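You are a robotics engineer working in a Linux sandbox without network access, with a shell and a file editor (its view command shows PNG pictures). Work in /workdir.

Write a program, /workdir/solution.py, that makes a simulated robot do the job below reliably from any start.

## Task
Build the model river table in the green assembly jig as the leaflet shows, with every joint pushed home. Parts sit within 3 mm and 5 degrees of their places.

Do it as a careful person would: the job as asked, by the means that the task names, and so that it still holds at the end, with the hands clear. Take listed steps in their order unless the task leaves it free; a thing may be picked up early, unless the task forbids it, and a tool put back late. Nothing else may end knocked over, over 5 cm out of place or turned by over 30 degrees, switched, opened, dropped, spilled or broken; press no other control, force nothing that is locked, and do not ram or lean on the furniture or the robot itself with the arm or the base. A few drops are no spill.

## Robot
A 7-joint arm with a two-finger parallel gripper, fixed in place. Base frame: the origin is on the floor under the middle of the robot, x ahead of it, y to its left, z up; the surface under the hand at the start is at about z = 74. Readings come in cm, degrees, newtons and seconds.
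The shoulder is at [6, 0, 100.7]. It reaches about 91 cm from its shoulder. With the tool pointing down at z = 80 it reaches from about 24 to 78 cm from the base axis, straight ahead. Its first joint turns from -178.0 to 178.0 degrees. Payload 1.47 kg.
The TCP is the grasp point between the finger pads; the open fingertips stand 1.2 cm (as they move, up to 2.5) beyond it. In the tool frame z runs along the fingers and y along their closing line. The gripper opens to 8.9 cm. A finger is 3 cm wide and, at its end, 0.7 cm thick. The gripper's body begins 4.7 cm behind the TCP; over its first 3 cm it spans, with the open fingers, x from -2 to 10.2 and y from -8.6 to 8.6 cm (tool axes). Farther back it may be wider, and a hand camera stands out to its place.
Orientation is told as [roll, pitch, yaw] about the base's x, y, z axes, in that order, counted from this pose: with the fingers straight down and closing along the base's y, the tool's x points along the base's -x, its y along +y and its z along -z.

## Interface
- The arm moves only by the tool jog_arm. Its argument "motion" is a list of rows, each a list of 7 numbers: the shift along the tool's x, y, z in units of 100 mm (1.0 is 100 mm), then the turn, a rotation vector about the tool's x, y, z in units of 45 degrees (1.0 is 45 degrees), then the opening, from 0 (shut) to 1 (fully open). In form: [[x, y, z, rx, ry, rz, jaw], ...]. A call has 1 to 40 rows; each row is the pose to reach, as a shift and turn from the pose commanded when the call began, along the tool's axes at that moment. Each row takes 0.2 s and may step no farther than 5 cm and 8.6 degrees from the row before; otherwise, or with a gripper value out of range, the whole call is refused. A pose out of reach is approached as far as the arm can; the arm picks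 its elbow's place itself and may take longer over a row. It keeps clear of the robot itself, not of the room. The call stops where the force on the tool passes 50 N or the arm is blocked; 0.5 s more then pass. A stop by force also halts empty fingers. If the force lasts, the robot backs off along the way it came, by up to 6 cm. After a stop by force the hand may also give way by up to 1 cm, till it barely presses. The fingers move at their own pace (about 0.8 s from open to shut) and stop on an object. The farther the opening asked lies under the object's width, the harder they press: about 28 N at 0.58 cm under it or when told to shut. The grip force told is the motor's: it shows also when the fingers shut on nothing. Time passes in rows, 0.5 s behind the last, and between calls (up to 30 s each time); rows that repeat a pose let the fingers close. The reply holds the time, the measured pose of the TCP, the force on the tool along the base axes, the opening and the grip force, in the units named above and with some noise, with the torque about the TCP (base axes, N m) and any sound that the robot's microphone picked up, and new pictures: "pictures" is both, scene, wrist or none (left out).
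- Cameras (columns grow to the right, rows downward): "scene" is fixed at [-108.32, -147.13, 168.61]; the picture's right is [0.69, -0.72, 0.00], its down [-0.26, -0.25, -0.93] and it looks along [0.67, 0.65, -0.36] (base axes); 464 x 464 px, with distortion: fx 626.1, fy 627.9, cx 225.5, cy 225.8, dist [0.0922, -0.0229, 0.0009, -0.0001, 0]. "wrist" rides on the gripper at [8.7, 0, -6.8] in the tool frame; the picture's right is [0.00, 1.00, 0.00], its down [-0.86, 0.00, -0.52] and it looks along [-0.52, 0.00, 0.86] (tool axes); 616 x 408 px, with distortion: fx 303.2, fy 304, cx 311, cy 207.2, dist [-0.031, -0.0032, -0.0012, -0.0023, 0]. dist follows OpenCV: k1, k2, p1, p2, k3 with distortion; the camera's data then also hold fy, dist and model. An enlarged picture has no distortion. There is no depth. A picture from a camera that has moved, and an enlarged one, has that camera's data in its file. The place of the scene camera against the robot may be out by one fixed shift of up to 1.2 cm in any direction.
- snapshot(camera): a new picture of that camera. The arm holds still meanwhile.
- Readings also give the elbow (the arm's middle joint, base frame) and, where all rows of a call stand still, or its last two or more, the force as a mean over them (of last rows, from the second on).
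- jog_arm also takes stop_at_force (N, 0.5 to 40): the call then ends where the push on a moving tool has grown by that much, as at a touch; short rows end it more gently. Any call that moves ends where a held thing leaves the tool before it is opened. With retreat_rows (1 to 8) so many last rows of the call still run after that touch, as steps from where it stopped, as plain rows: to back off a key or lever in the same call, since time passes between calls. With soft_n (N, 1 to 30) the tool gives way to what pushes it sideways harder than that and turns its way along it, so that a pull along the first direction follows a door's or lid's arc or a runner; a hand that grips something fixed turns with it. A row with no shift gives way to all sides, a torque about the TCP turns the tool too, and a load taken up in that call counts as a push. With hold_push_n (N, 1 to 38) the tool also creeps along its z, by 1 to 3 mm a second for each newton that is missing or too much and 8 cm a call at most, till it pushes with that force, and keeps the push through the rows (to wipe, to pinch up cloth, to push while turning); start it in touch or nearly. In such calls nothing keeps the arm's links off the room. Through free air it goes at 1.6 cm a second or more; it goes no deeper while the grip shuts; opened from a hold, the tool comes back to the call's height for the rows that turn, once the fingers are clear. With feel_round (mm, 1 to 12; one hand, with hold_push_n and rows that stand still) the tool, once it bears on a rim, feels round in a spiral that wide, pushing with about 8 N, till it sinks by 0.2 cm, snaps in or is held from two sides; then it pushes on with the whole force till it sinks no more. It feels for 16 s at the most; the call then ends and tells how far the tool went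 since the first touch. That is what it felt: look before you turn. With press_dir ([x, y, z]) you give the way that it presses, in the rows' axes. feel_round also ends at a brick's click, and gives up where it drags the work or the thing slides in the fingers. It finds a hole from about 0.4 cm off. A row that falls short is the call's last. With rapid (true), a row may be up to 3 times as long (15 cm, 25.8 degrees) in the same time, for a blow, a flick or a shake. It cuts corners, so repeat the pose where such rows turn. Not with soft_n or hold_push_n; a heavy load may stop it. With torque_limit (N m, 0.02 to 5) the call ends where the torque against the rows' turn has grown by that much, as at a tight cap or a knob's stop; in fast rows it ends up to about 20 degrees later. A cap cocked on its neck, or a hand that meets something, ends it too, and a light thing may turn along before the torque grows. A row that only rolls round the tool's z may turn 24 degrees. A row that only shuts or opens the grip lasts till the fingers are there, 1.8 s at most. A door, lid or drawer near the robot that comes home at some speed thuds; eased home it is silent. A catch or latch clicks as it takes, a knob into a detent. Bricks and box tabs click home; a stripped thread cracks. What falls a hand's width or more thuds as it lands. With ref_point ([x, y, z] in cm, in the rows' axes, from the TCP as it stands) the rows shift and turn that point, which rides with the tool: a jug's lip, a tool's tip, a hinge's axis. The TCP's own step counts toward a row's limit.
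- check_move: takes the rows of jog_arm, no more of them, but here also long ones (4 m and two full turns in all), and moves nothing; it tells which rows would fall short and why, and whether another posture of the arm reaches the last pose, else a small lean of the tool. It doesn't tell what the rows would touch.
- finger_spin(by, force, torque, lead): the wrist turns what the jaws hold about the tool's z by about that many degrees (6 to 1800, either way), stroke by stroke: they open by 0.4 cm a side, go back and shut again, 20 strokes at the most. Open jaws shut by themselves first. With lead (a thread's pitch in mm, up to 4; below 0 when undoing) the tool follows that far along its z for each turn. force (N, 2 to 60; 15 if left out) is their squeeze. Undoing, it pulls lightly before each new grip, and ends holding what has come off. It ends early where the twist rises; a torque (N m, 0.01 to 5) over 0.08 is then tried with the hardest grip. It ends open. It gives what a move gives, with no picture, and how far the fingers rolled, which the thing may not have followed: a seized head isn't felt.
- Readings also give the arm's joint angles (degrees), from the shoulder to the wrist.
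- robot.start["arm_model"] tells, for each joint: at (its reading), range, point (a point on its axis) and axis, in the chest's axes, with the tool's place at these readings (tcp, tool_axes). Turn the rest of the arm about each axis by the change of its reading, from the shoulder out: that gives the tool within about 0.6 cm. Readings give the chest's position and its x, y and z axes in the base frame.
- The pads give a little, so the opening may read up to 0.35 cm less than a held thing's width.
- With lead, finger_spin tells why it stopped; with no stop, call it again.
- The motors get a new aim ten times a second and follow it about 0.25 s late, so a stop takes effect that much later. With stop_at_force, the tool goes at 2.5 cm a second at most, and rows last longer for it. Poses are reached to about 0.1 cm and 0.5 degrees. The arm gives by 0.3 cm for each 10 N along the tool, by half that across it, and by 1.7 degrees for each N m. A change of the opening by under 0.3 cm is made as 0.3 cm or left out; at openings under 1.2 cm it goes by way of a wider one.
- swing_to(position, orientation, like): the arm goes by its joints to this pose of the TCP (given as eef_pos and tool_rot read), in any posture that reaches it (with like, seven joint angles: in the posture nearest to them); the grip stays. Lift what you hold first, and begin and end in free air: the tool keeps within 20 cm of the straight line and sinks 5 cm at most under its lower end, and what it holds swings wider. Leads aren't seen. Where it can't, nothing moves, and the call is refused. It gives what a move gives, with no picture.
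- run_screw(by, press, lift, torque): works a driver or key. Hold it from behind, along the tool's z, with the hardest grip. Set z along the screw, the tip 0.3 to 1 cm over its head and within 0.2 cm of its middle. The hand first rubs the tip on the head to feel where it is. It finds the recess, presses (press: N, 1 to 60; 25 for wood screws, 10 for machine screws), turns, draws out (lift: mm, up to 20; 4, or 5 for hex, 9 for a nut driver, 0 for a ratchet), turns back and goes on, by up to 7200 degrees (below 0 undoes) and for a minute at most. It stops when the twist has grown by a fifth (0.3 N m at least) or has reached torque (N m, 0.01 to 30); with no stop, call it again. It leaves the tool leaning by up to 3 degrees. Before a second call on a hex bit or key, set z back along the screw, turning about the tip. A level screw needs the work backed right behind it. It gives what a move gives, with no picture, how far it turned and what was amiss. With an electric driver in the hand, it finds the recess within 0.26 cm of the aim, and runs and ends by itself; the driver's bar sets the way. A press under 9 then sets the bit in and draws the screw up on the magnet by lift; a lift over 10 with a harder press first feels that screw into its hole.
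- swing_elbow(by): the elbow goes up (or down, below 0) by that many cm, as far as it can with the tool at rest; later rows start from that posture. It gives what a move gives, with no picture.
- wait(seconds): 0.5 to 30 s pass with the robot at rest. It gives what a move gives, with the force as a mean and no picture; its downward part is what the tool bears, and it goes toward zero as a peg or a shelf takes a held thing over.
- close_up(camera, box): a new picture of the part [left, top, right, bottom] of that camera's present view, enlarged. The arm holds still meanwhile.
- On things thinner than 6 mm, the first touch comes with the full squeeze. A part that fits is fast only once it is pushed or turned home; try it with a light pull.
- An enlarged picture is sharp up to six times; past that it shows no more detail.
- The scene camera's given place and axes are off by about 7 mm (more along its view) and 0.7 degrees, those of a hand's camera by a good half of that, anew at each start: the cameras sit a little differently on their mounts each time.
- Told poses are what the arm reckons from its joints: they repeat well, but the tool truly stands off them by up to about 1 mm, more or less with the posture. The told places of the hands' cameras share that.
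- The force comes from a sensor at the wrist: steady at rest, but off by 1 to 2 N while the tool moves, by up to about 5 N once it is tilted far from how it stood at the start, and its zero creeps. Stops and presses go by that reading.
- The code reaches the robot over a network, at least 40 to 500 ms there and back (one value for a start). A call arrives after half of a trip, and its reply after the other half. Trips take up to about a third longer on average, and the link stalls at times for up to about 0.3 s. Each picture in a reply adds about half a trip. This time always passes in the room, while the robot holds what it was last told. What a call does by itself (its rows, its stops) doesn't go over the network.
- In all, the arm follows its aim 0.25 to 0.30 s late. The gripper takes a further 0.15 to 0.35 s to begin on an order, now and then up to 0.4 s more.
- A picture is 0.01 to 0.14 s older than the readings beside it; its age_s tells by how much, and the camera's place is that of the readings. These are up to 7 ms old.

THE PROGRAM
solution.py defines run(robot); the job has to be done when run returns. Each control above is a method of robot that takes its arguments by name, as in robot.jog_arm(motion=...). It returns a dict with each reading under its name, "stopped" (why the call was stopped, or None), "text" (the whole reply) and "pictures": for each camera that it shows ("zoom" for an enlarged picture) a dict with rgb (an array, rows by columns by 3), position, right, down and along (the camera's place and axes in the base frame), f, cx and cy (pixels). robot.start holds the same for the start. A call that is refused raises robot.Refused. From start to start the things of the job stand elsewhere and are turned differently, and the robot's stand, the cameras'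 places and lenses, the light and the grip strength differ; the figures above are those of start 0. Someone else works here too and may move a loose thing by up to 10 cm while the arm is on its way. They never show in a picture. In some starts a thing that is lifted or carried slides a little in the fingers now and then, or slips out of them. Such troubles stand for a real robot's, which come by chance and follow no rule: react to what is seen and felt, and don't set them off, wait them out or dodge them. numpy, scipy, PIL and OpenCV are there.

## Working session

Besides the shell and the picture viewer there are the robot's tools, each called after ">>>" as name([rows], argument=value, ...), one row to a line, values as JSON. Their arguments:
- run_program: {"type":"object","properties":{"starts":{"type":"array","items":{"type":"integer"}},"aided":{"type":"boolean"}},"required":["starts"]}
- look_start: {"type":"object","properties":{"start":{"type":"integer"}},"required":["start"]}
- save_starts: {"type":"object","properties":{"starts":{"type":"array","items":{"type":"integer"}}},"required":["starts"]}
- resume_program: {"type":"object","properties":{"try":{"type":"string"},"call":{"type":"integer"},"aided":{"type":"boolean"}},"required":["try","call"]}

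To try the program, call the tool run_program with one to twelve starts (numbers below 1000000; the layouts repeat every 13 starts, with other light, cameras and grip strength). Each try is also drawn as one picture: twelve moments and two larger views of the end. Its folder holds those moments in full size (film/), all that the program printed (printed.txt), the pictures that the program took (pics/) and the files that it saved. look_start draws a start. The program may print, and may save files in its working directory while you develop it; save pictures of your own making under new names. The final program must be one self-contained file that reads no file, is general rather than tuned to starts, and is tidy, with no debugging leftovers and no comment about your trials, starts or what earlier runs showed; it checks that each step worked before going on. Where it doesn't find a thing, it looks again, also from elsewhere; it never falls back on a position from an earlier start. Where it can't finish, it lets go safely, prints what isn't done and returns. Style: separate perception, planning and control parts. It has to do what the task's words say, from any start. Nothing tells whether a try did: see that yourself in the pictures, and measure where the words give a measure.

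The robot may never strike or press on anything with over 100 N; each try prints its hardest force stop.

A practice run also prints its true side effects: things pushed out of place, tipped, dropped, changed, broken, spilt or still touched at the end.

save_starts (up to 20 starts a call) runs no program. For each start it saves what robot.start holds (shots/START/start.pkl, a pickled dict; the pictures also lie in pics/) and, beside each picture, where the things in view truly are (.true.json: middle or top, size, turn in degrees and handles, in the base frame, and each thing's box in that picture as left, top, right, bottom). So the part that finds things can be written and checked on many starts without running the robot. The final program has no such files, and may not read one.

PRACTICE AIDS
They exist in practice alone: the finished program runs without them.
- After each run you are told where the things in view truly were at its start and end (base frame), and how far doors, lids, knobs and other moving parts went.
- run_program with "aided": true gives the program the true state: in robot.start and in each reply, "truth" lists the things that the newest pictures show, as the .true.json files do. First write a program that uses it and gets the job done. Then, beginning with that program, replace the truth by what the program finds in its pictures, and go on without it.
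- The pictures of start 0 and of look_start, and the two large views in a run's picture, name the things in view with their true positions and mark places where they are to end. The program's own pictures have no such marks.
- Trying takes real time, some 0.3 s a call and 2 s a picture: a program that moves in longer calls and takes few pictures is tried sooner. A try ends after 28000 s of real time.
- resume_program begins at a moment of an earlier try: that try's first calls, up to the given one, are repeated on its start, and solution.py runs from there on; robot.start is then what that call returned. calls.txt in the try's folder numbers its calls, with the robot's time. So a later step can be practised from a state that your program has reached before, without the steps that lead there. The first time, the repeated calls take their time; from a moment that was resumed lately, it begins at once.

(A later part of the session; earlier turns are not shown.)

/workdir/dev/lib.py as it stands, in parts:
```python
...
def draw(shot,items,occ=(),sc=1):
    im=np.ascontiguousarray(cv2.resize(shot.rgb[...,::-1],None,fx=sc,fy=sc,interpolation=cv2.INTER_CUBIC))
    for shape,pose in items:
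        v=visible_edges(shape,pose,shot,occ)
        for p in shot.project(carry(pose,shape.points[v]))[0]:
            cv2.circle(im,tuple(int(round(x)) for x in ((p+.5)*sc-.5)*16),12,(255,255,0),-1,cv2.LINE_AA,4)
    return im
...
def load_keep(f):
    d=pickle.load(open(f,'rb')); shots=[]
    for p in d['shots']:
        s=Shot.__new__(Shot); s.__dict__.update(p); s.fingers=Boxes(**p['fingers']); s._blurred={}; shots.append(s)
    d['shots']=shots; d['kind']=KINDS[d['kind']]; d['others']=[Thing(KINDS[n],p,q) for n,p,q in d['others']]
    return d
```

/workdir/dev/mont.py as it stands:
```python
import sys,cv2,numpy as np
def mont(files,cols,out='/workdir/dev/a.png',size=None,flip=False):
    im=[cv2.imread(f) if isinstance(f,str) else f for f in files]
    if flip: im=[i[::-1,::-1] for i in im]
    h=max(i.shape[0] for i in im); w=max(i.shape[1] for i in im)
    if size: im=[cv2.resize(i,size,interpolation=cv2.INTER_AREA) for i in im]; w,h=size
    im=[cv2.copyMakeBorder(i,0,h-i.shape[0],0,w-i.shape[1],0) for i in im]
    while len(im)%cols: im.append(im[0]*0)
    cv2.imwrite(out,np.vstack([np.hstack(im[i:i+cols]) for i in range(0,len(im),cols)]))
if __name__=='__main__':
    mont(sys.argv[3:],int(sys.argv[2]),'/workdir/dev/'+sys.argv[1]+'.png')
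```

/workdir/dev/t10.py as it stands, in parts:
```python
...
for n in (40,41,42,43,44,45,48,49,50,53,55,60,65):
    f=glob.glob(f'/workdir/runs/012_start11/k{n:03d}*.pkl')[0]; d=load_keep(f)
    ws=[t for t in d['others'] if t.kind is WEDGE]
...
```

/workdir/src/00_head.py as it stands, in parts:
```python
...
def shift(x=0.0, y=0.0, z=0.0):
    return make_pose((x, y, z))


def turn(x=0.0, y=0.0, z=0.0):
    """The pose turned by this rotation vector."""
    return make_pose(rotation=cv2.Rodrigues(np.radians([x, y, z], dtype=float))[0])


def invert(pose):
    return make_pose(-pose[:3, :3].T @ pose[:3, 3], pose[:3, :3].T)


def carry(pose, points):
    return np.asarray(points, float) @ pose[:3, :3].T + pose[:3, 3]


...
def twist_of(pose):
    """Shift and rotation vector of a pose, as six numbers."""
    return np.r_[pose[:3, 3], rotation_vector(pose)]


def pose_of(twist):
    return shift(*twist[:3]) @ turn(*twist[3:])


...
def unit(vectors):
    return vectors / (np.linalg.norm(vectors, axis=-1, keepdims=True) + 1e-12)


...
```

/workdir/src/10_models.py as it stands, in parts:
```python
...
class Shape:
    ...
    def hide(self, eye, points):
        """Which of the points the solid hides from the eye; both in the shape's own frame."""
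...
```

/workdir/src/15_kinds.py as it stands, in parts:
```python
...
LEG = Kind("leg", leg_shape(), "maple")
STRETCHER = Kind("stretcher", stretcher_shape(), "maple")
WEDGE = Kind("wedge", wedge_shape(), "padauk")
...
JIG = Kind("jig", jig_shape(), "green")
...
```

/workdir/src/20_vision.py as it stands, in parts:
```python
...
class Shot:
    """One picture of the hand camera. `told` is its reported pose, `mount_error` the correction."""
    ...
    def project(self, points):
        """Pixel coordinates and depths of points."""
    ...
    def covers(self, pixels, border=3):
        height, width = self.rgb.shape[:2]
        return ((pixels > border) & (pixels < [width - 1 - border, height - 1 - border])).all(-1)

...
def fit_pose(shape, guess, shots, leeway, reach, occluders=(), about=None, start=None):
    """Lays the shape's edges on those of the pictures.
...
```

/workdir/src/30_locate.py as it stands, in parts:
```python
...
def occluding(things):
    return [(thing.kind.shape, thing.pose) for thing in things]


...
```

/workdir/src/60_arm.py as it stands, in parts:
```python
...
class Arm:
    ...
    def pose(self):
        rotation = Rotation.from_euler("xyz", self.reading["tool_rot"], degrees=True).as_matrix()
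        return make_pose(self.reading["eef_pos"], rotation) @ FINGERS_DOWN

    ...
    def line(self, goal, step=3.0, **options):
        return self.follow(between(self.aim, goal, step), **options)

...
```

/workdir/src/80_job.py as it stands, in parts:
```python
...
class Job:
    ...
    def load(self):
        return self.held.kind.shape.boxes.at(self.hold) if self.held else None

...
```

View /workdir/dev/a.png

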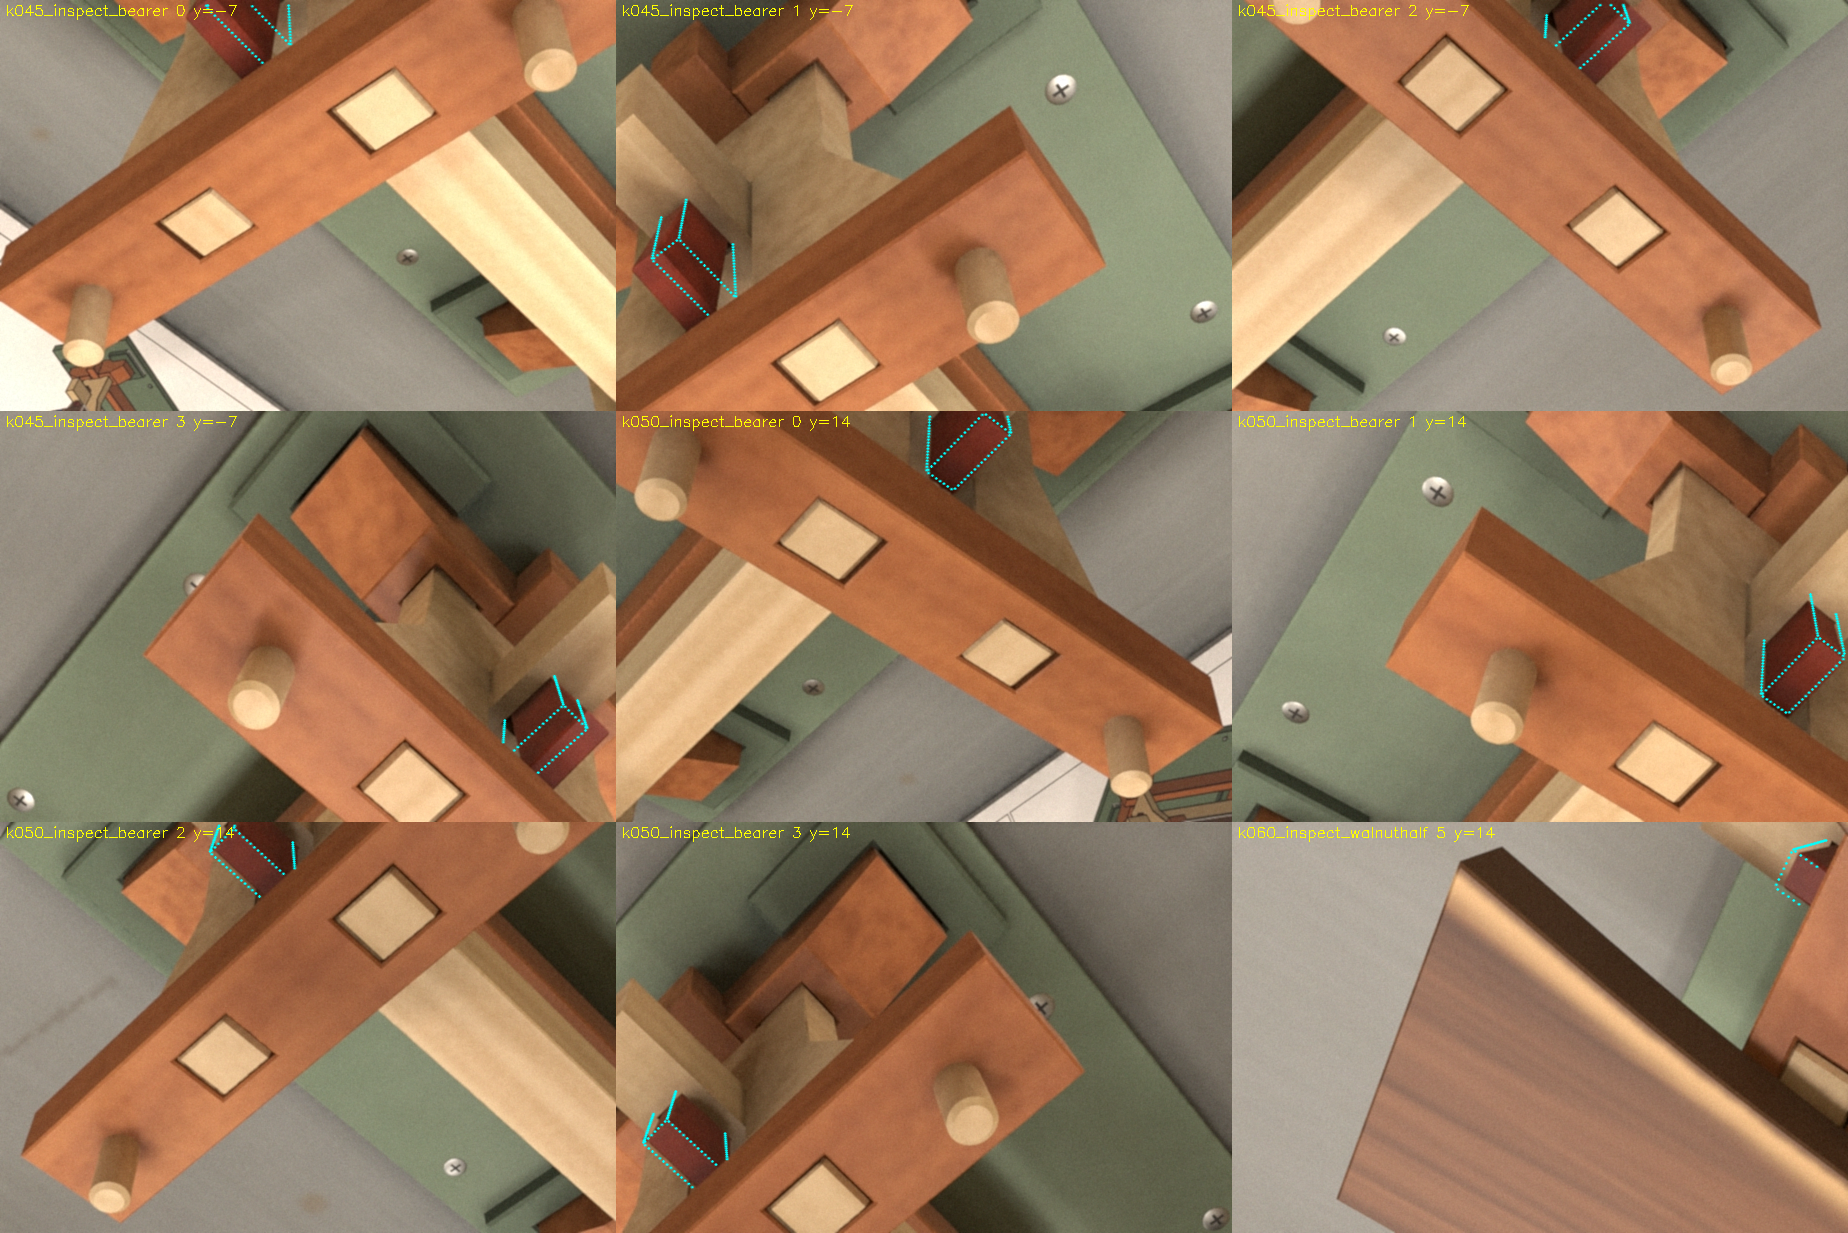

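```bash
cd /workdir; ls runs/012_start11/pics | wc -l; ls runs/012_start11/pics | sed -n '1,8p'; f=$(ls runs/012_start11/pics/*.json | sed -n 20p); cat $f; echo; awk '$2>560 && $2<730' runs/012_start11/calls.txt | cut -c1-60 | awk '{printf "%s:%s:%s ", $1,$2,$4}'
```

```text
578
000_scene.json
000_scene.png
000_wrist.json
000_wrist.png
004_wrist.json
004_wrist.png
006_wrist.json
006_wrist.png
{"position": [51.11, 1.67, 99.84], "right": [-0.9683, -0.25, -0.001], "down": [-0.2468, 0.9556, 0.1612], "along": [-0.0394, 0.1562, -0.9869], "f": 1808.5, "cx": 841.9, "cy": 161.0, "age_s": 0.038}
400:560.5:jog_arm 401:562.6:jog_arm 402:563.8:jog_arm 403:565.0:jog_arm 404:565.1:close_up 405:566.3:jog_arm 406:567.3:jog_arm 407:569.0:jog_arm 408:571.0:jog_arm 409:572.0:jog_arm 410:574.2:jog_arm 411:575.0:swing_to 412:576.2:jog_arm 413:576.3:close_up 414:579.8:jog_arm 415:580.6:swing_to 416:581.8:jog_arm 417:581.9:close_up 418:586.9:jog_arm 419:589.9:jog_arm 420:590.8:swing_to 421:592.0:jog_arm 422:592.1:close_up 423:594.0:jog_arm 424:594.9:jog_arm 425:596.5:jog_arm 426:597.3:swing_to 427:599.1:jog_arm 428:600.3:jog_arm 429:601.8:jog_arm 430:602.8:jog_arm 431:604.2:jog_arm 432:605.4:jog_arm 433:605.4:close_up 434:612.1:jog_arm 435:613.3:swing_to 436:614.5:jog_arm 437:614.6:close_up 438:615.4:jog_arm 439:616.4:jog_arm 440:620.8:jog_arm 441:622.0:jog_arm 442:625.0:jog_arm 443:626.1:jog_arm 444:628.5:jog_arm 445:629.7:jog_arm 446:631.5:jog_arm 447:632.7:jog_arm 448:633.9:jog_arm 449:634.0:close_up 450:635.6:jog_arm 451:636.6:jog_arm 452:638.2:jog_arm 453:640.0:jog_arm 454:641.0:jog_arm 455:643.4:jog_arm 456:644.2:swing_to 457:645.4:jog_arm 458:645.5:close_up 459:649.0:jog_arm 460:649.8:swing_to 461:651.0:jog_arm 462:651.3:close_up 463:657.2:jog_arm 464:662.6:jog_arm 465:663.8:swing_to 466:665.0:jog_arm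 467:665.2:close_up 468:665.3:close_up 469:667.0:jog_arm 470:668.0:jog_arm 471:669.4:jog_arm 472:670.1:swing_to 473:671.9:jog_arm 474:673.1:jog_arm 475:675.2:jog_arm 476:676.2:jog_arm 477:677.5:jog_arm 478:678.7:jog_arm 479:678.9:close_up 480:679.0:close_up 481:686.2:jog_arm 482:687.3:swing_to 483:688.5:jog_arm 484:688.6:close_up 485:688.7:close_up 486:689.7:jog_arm 487:690.7:jog_arm 488:693.5:jog_arm 489:694.6:jog_arm 490:697.6:jog_arm 491:698.8:jog_arm 492:701.2:jog_arm 493:702.4:jog_arm 494:704.2:jog_arm 495:705.4:jog_arm 496:706.6:jog_arm 497:706.7:close_up 498:706.8:close_up 499:708.6:jog_arm 500:709.5:jog_arm 501:711.1:jog_arm 502:712.7:jog_arm 503:713.7:jog_arm 504:716.1:jog_arm 505:717.2:swing_to 506:718.4:jog_arm 507:718.6:close_up 508:718.7:close_up 509:722.2:jog_arm 510:723.3:swing_to 511:724.5:jog_arm 512:724.8:close_up 513:724.9:close_up 514:729.1:jog_arm 
```

```bash
cd /workdir; cat > dev/t11.py <<'E'
from lib import *
import json
R='/workdir/runs/012_start11'
d=load_keep(glob.glob(R+'/k045*')[0]); X=pose_of([0.17,0.27,-0.02,0.12,-0.06,-0.12])
w=[t for t in d['others'] if t.kind is WEDGE and t.pose[1,3]<0][0]
ims=[]
for f in sorted(glob.glob(R+'/pics/*wrist.json')):
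    n=int(f.split('/')[-1][:3])
    if not 400<n<520: continue
    p=json.load(open(f)); p['rgb']=cv2.imread(f[:-4]+'png')[...,::-1]
    s=Shot(p,X,0.7)
    px,dep=s.project(carry(w.pose,(0,0,4.5)))
    if s.covers(px,10):
        sc=4
        im=draw(s,[(WEDGE.shape,w.pose)],[],sc)
        im=cv2.getRectSubPix(im,(300,300),tuple(float(x) for x in px*sc))
        cv2.putText(im,str(n),(5,15),0,.5,(0,255,255),1); ims.append(im)
mont(ims,5)
E
cd dev; python3 t11.py
```

```text
(no output)
```

View /workdir/dev/a.png

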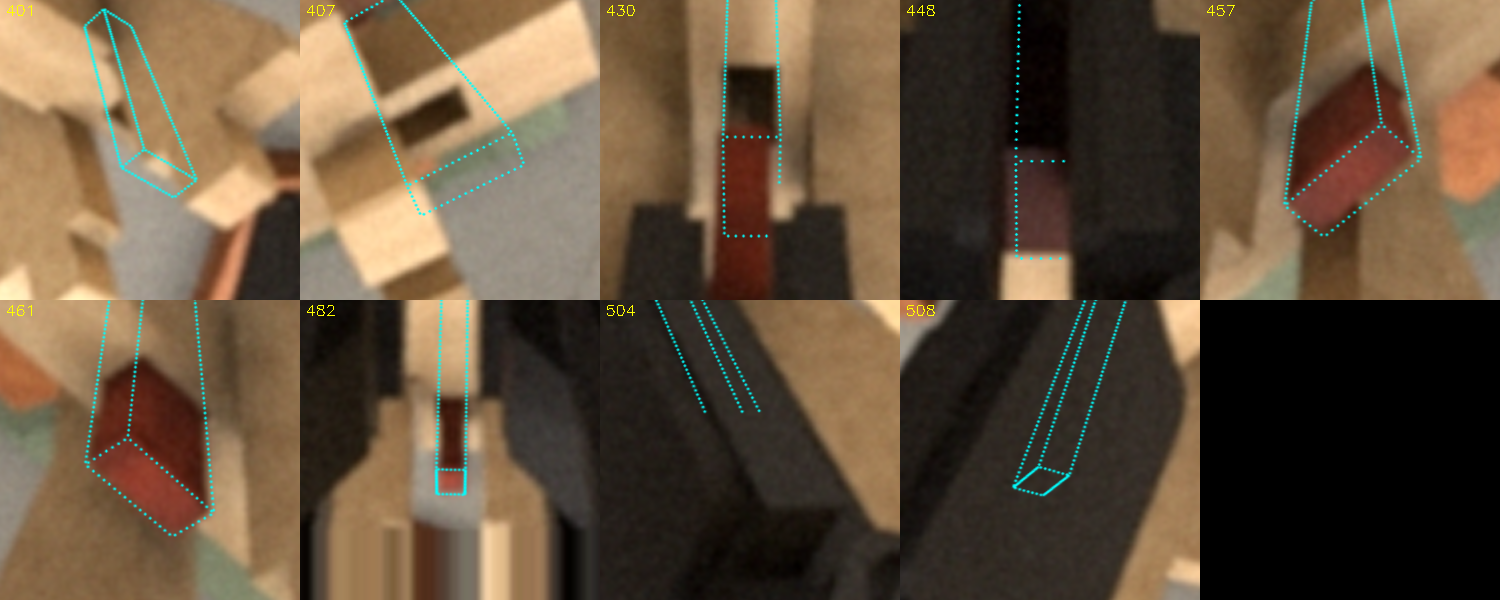

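```bash
cd /workdir/dev; sed -i 's/400<n<520/480<n<700/' t11.py; python3 t11.py
```

```text
(no output)
```

View /workdir/dev/a.png

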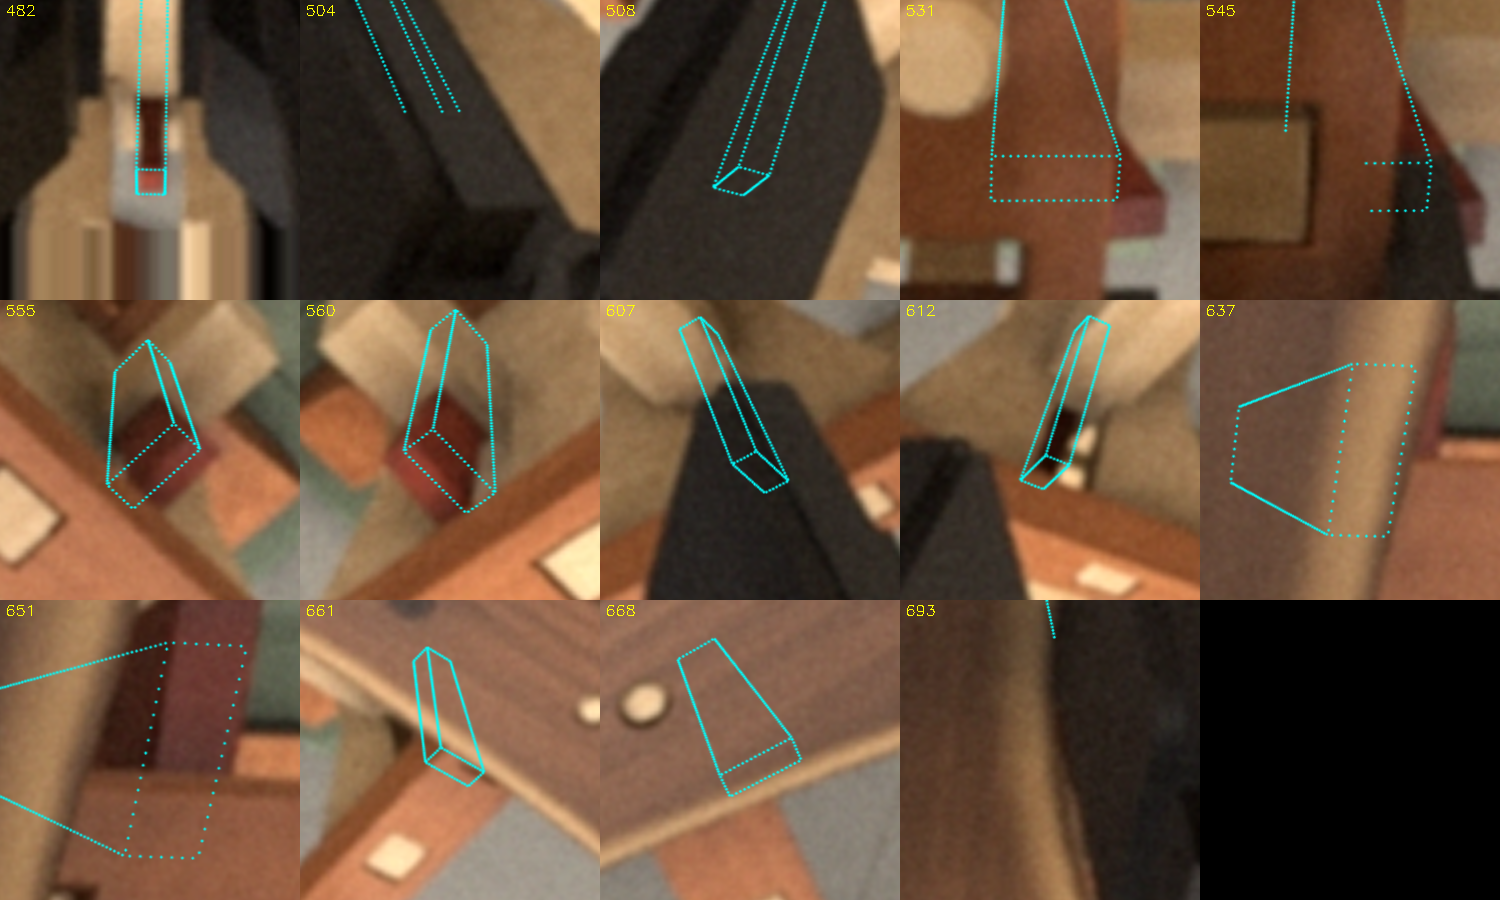

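```bash
cd /workdir; for r in 002_start1 003_start11 004_start11; do echo $r; ls runs/$r runs/$r/pics | tr '\n' ' ' | cut -c1-900; echo; done
```

```text
002_start1
runs/002_start1: pics  runs/002_start1/pics: 000_scene.json 000_scene.png 000_wrist.json 000_wrist.png 

003_start11
runs/003_start11: calls.txt film film.png leaf.pkl leaf_wrist.png leafz.pkl leafz_zoom.png pics printed.txt solution.py  runs/003_start11/pics: 000_scene.json 000_scene.png 000_wrist.json 000_wrist.png 003_wrist.json 003_wrist.png 004_zoom.json 004_zoom.png 

004_start11
runs/004_start11: calls.txt film film.png l1.pkl l1_zoom.png l2.pkl l2_zoom.png leaf.pkl leaf_wrist.png p0.png p1.png p2.png p3.png p4.png p5.png p6.png p7.png pics printed.txt solution.py  runs/004_start11/pics: 000_scene.json 000_scene.png 000_wrist.json 000_wrist.png 003_zoom.json 003_zoom.png 004_zoom.json 004_zoom.png 005_zoom.json 005_zoom.png 006_zoom.json 006_zoom.png 007_zoom.json 007_zoom.png 008_zoom.json 008_zoom.png 009_zoom.json 009_zoom.png 010_zoom.json 010_zoom.png 013_wrist.json 013_wrist.png 014_zoom.json 014_zoom.png 015_zoom.json 015_zoom.png 
```

```bash
cd /workdir; python3 - <<'E'
import cv2,sys
sys.path.insert(0,'dev')
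from mont import mont
mont([cv2.imread(f'runs/004_start11/{n}.png') for n in ('leaf_wrist','p3','p4','p5','p6','p7')],3)
E
```

```text
(no output)
```

View /workdir/dev/a.png

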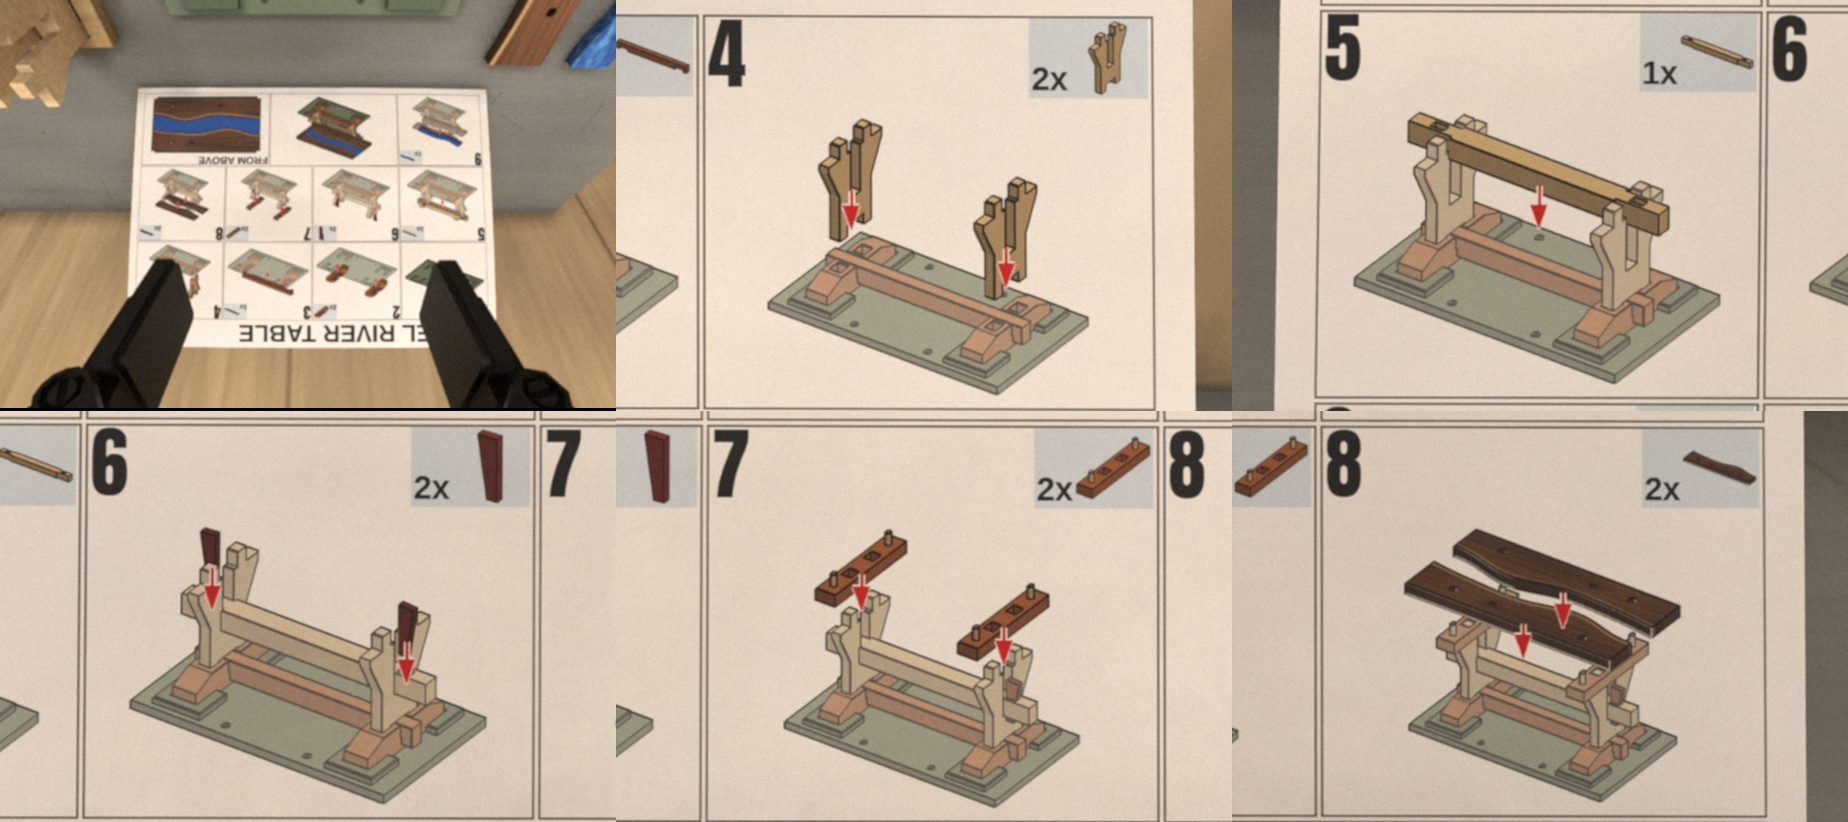

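```bash
cd /workdir; python3 - <<'E'
import cv2
im=cv2.imread('runs/004_start11/p6.png')
c=im[170:408,150:480]
c=cv2.resize(c,None,fx=5,fy=5,interpolation=cv2.INTER_CUBIC)
for x in range(0,c.shape[1],100): cv2.putText(c,str(x),(x,12),0,.4,(255,0,0),1); cv2.line(c,(x,0),(x,20),(255,0,0))
for y in range(0,c.shape[0],100): cv2.putText(c,str(y),(0,y),0,.4,(255,0,0),1); cv2.line(c,(0,y),(20,y),(255,0,0))
cv2.imwrite('dev/a.png',c)
E
```

```text
(no output)
```

View /workdir/dev/a.png

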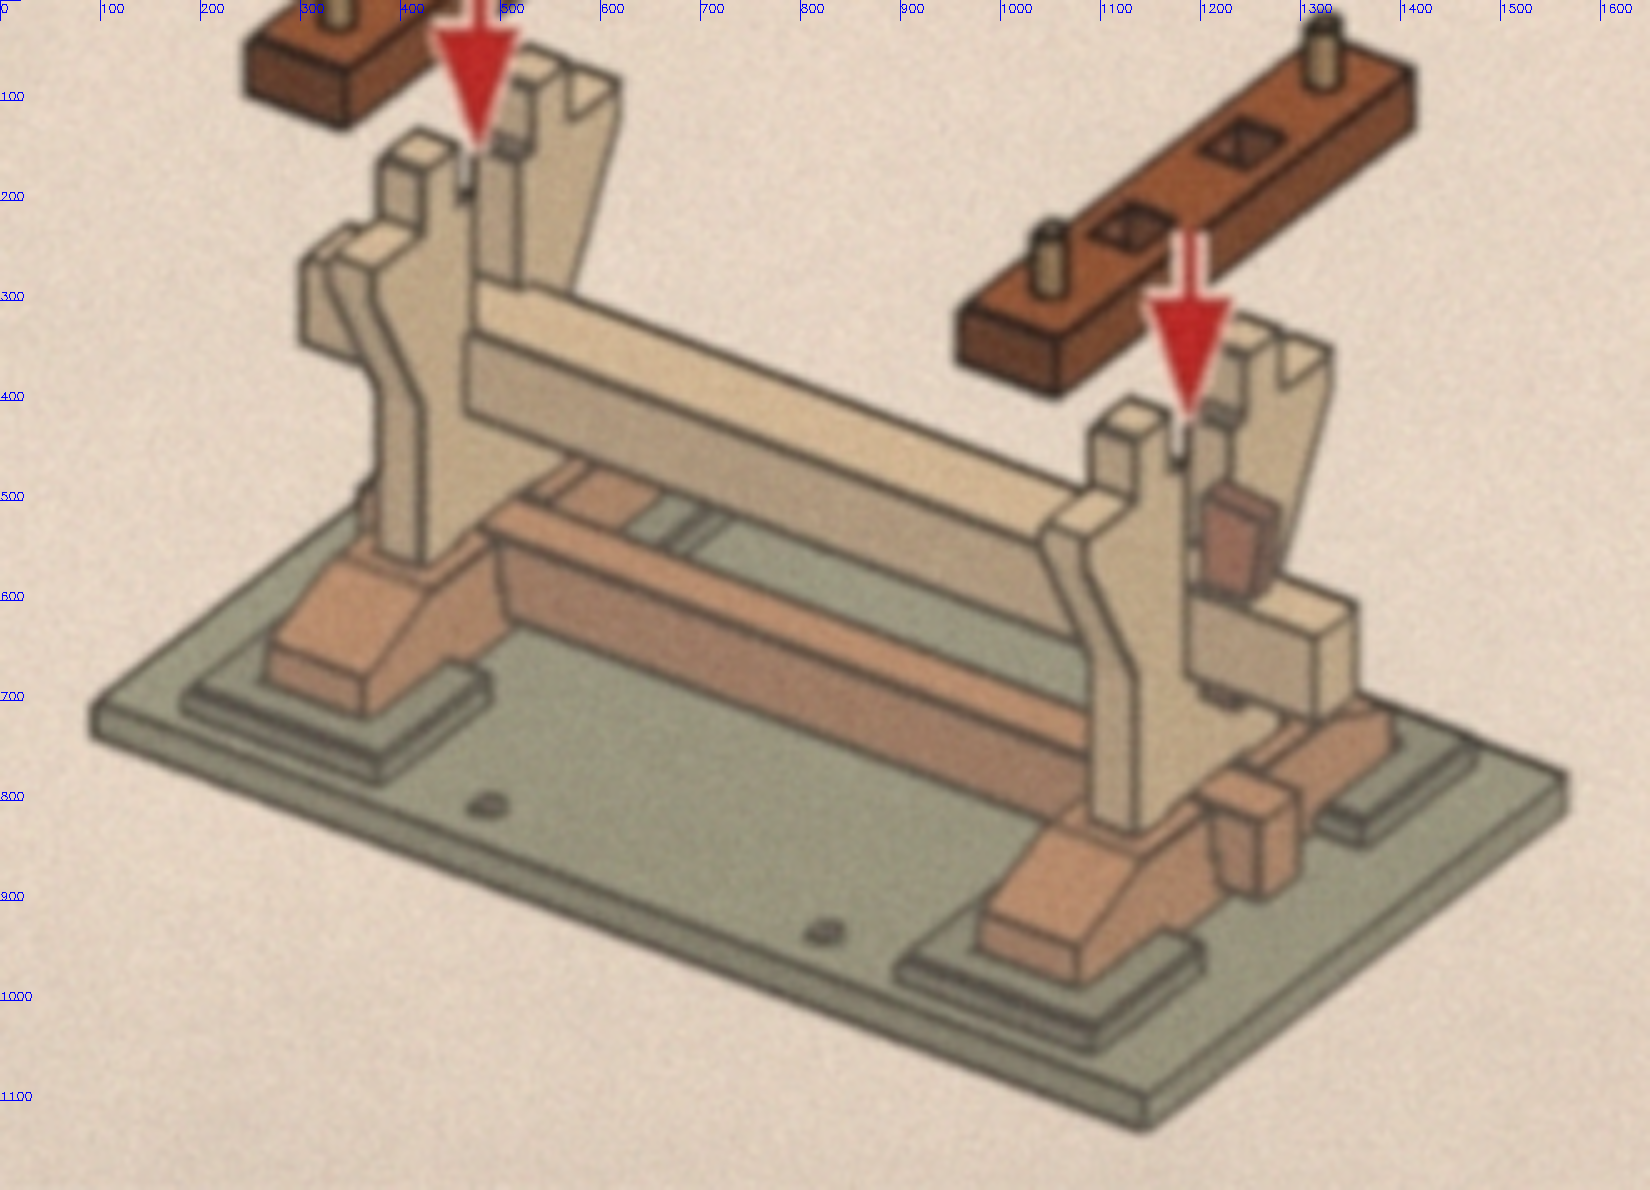

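```bash
cd /workdir; python3 - <<'E'
import numpy as np
from scipy.optimize import least_squares
P=[((-14,-8,0),(93,707)),((14,-8,0),(1145,1097)),((14,8,0),(1566,777)),((-14,-8,-.9),(93,738)),((14,-8,-.9),(1145,1131)),((14,8,-.9),(1566,810)),
((13.5,-.8,7.75),(1316,635)),((13.5,.8,7.75),(1357,604)),((13.5,-.8,5.55),(1315,720)),((10.1,-2.8,12.63),(1137,437)),((8.9,-2.8,12.63),(1091,421)),
((10.1,-4.7,11.05),(1086,537)),((10.1,4.7,11.05),(1333,350)),((-8.9,-2.8,12.63),(424,169)),((-8.9,-4.7,11.05),(374,266)),((-8.9,4.7,11.05),(620,80)),((-8.87,-1.2,7.75),(468,333)),((-8.87,-1.2,5.55),(467,412))]
X=np.array([p for p,_ in P]);U=np.array([u for _,u in P],float)
def pr(m,X):
    h=np.c_[X,np.ones(len(X))]@np.r_[m,1].reshape(3,4).T; return h[:,:2]/h[:,2:]
A=np.linalg.lstsq(np.c_[X,np.ones(len(X))],U,rcond=None)[0].T
m=least_squares(lambda m:(pr(m,X)-U).ravel(),np.r_[A.ravel(),0,0,0],x_scale='jac').x
print(np.round(pr(m,X)-U).T)
for y,u in ((-.35,(1262,521)),(.35,(1280,507)),(-.35,(1202,498)),(.35,(1220,483)),(-.35,(1237,709)),(-.35,(1202,697))):
    print(y,u,least_squares(lambda q:(pr(m,np.array([[q[0],y,q[1]]]))-u).ravel(),[10,8]).x.round(2))
E
```

```text
[[-0.  1. -0. -1.  1.  0. -1.  0.  0. -1.  0.  0. -1.  1.  0.  1. -1. -0.]
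 [-4. -2. -2.  1.  0.  1.  2.  1.  4. -1. -2. -0. -2. -1.  3. -1. -3.  5.]]
-0.35 (1262, 521) [11.76  9.83]
0.35 (1280, 507) [11.75  9.83]
-0.35 (1202, 498) [10.15  9.84]
0.35 (1220, 483) [10.14  9.86]
-0.35 (1237, 709) [11.08  4.84]
-0.35 (1202, 697) [10.14  4.82]
```

```bash
cd /workdir; ls runs/007_start11 runs/008_start11 runs/009_start11 runs/005_start11 runs/006_start11| grep -i -E "wed|start|hold|leg|blo" | tr '\n' ' '; cat > dev/t11.py <<'E'
from lib import *
import json
R='/workdir/runs/012_start11'
d=load_keep(glob.glob(R+'/k031*')[0]); X=pose_of([0.17,0.27,-0.02,0.12,-0.06,-0.12])
ws=[d['pose']]+[t.pose for t in d['others'] if t.kind is WEDGE]
c=[]
for f in sorted(glob.glob('/workdir/runs/0*_start11/pics/*.json')):
    if 'scene' in f: continue
    n=int(f.split('/')[-1][:3])
    if '012' in f and n>400: continue
    p=json.load(open(f)); p['rgb']=np.zeros((408,616,3))
    s=Shot(p,X,8.8)
    for w in ws:
        px,dep=s.project(carry(w,(0,0,3.2)))
        if s.covers(px,30) and dep>3:
            v=unit(carry(invert(w),s.eye)-[0,0,3])
            c.append((abs(v[1])*s.focal[0]/dep,f,w,v))
c.sort(key=lambda x:-x[0])
ims=[]
for sc_,f,w,v in c[:10]:
    p=json.load(open(f)); p['rgb']=cv2.imread(f[:-4]+'png')[...,::-1]
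    s=Shot(p,X,8.8); px,dep=s.project(carry(w,(0,0,3.2))); sc=max(1,int(70*dep/s.focal[0]))
    im=draw(s,[(WEDGE.shape,w)],[],sc)
    im=cv2.getRectSubPix(im,(360,400),tuple(float(x) for x in px*sc))
    cv2.putText(im,f[14:17]+f.split('/')[-1][:8]+str(v.round(1)),(5,15),0,.5,(0,255,255),1); ims.append(im)
mont(ims,5)
E
cd dev; python3 t11.py
```

```text
runs/005_start11: runs/006_start11: runs/007_start11: legS.pkl legS_0.pkl legS_0_zoom.png legS_1.pkl legS_1_zoom.png legS_2.pkl legS_2_zoom.png legS_wrist.png legT.pkl legT_0.pkl legT_0_zoom.png legT_1.pkl legT_1_zoom.png legT_2.pkl legT_2_zoom.png legT_3.pkl legT_3_zoom.png legT_wrist.png wedS.pkl wedS2.pkl wedS2_0.pkl wedS2_0_zoom.png wedS2_1.pkl wedS2_1_zoom.png wedS2_wrist.png wedS_0.pkl wedS_0_zoom.png wedS_1.pkl wedS_1_zoom.png wedS_wrist.png runs/008_start11: runs/009_start11: 
```

View /workdir/dev/a.png

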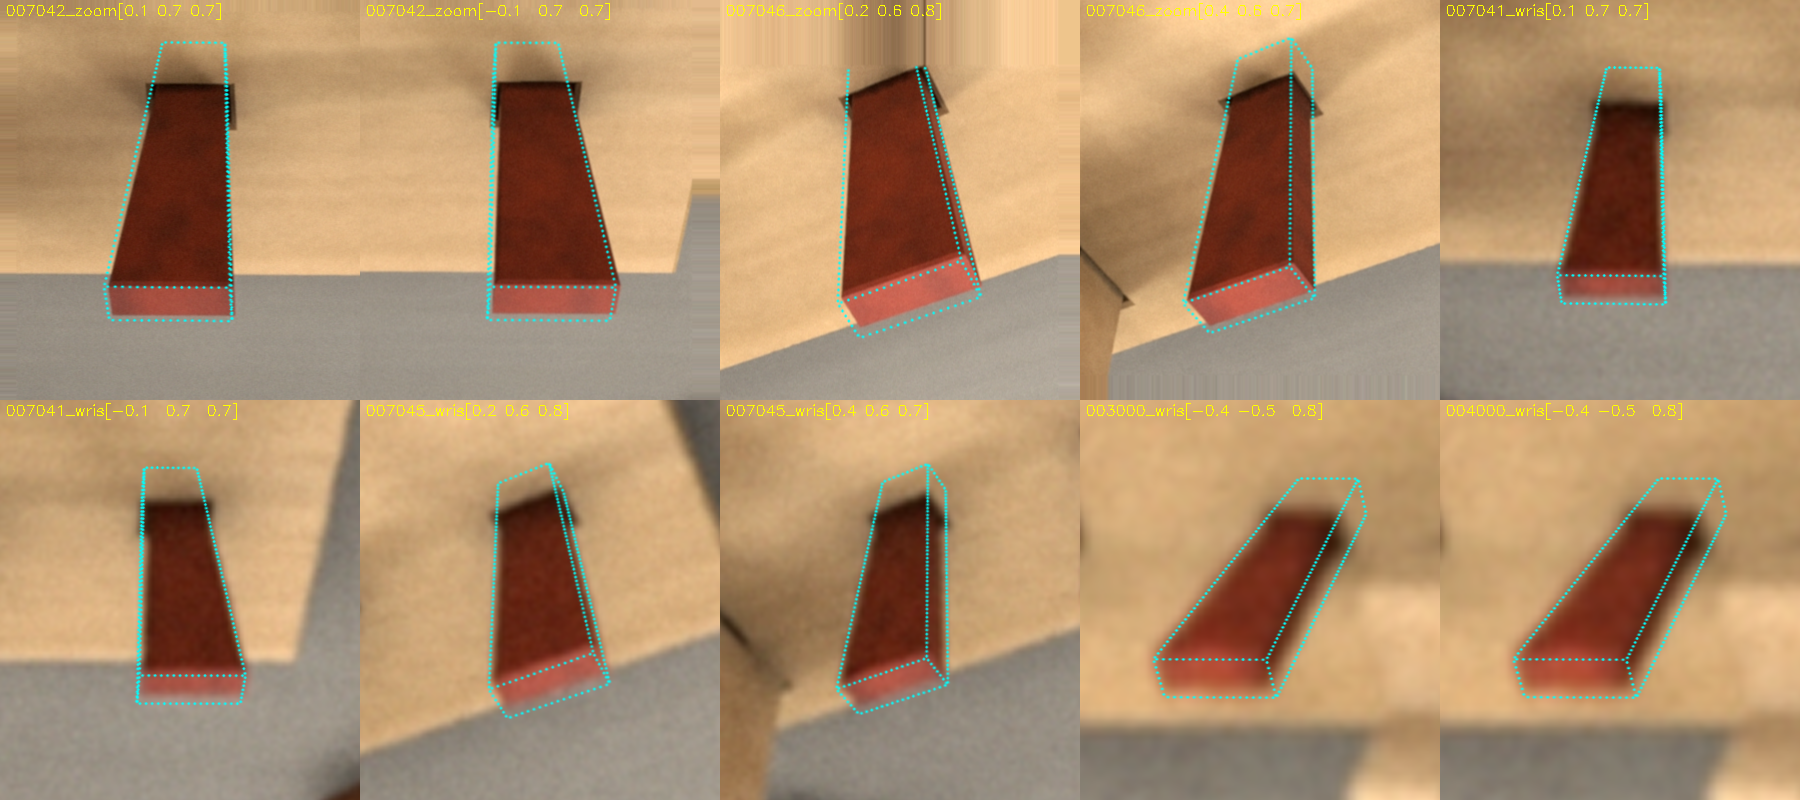

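```bash
cd /workdir/dev; cat > t12.py <<'E'
from lib import *
R='/workdir/runs/012_start11'
for n in (35,40):
    d=load_keep(glob.glob(R+f'/k{n:03d}*')[0]); jig=[t for t in d['others'] if t.kind is JIG][0].pose
    sg=np.sign(carry(invert(jig),d['pose'][:3,3])[0])
    g=jig@turn(z=90-90*sg)@shift(10.6,0,4.4)@turn(y=3.85)
    f=fit_pose(WEDGE.shape,g,d['shots'],(.2,.2,.4,2,2,2),0.3,occluding(d['others']))
    print(n,twist_of(invert(jig@turn(z=90-90*sg))@f.pose),f.support,f.weakest,f.spread)
    for t in d['others']:
        if t.seat is not None and t.kind in(LEG,STRETCHER):
            ff=fit_pose(t.kind.shape,t.pose,d['shots'],(.1,.1,.1,1,1,1),0.2,occluding([o for o in d['others'] if o is not t])+[(WEDGE.shape,f.pose)])
            print('   ',t.kind.name,twist_of(invert(jig@turn(z=90-90*sg))@ff.pose),round(ff.support,2),round(ff.seen))
# leaflet
P=[((-14,-8,0),(93,707)),((14,-8,0),(1145,1097)),((14,8,0),(1566,777)),((-14,-8,-.9),(93,738)),((14,-8,-.9),(1145,1131)),((14,8,-.9),(1566,810)),
((13.5,-.8,7.75),(1316,635)),((13.5,.8,7.75),(1357,604)),((13.5,-.8,5.55),(1315,720)),((10.1,-2.8,12.63),(1137,437)),((8.9,-2.8,12.63),(1091,421)),
((10.1,-4.7,11.05),(1086,537)),((10.1,4.7,11.05),(1333,350)),((-8.9,-2.8,12.63),(424,169)),((-8.9,-4.7,11.05),(374,266)),((-8.9,4.7,11.05),(620,80)),((-8.87,-1.2,7.75),(468,333)),((-8.87,-1.2,5.55),(467,412))]
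X=np.array([p for p,_ in P]);U=np.array([u for _,u in P],float)
def pr(m,X):
    h=np.c_[X,np.ones(len(X))]@np.r_[m,1].reshape(3,4).T; return h[:,:2]/h[:,2:]
A=np.linalg.lstsq(np.c_[X,np.ones(len(X))],U,rcond=None)[0].T
m=least_squares(lambda m:(pr(m,X)-U).ravel(),np.r_[A.ravel(),0,0,0],x_scale='jac').x
im=cv2.imread('/workdir/runs/004_start11/p6.png')[170:408,150:480]
ims=[]
for z in (None,4.6,4.3):
    c=cv2.resize(im,None,fx=10,fy=10,interpolation=cv2.INTER_CUBIC)
    if z:
        items=[(WEDGE.shape,shift(10.6,0,z)@turn(y=3.85)),(LEG.shape,shift(9.5,0,1.25)@turn(z=90)),(STRETCHER.shape,shift(z=5.55))]
        eye=np.array([560,-820,600.])
        for sh,po in items:
            w=carry(po,sh.points); v=np.ones(len(w),bool)
            for s2,p2 in items: v&=~s2.hide(carry(invert(p2),eye),carry(invert(p2),w))
            for p in pr(m,w[v])*2: cv2.circle(c,tuple(int(x) for x in p),2,(255,255,0),-1)
    ims.append(c[760:1560,2200:2800])
mont(ims,3)
E
python3 t12.py
```

```text
35 [10.557  0.137  4.272  0.577  2.702 -0.325] 0.535856 0.2509316596897405 [0.052 0.021 0.034 0.501 1.327 1.277]
    stretcher [-0.026  0.089  5.51  -0.222 -0.007 -0.113] 0.87 57
    leg [ 9.404  0.016  1.185 -0.126  0.158 89.858] 0.63 110
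    leg [ -9.533   0.057   1.277   0.126   0.01  -90.074] 0.0 0
40 [10.572 -0.055  4.2   -0.58   3.595  0.061] 0.57835716 0.21385037352184777 [0.052 0.025 0.034 0.553 1.323 1.322]
    stretcher [   0.077   -0.045    5.622   -0.009    0.052 -179.78 ] 0.84 56
    leg [ -9.476  -0.043   1.227   0.211   0.03  -90.013] 0.0 0
    leg [ 9.508  0.019  1.266  0.077  0.088 90.344] 0.76 104
```

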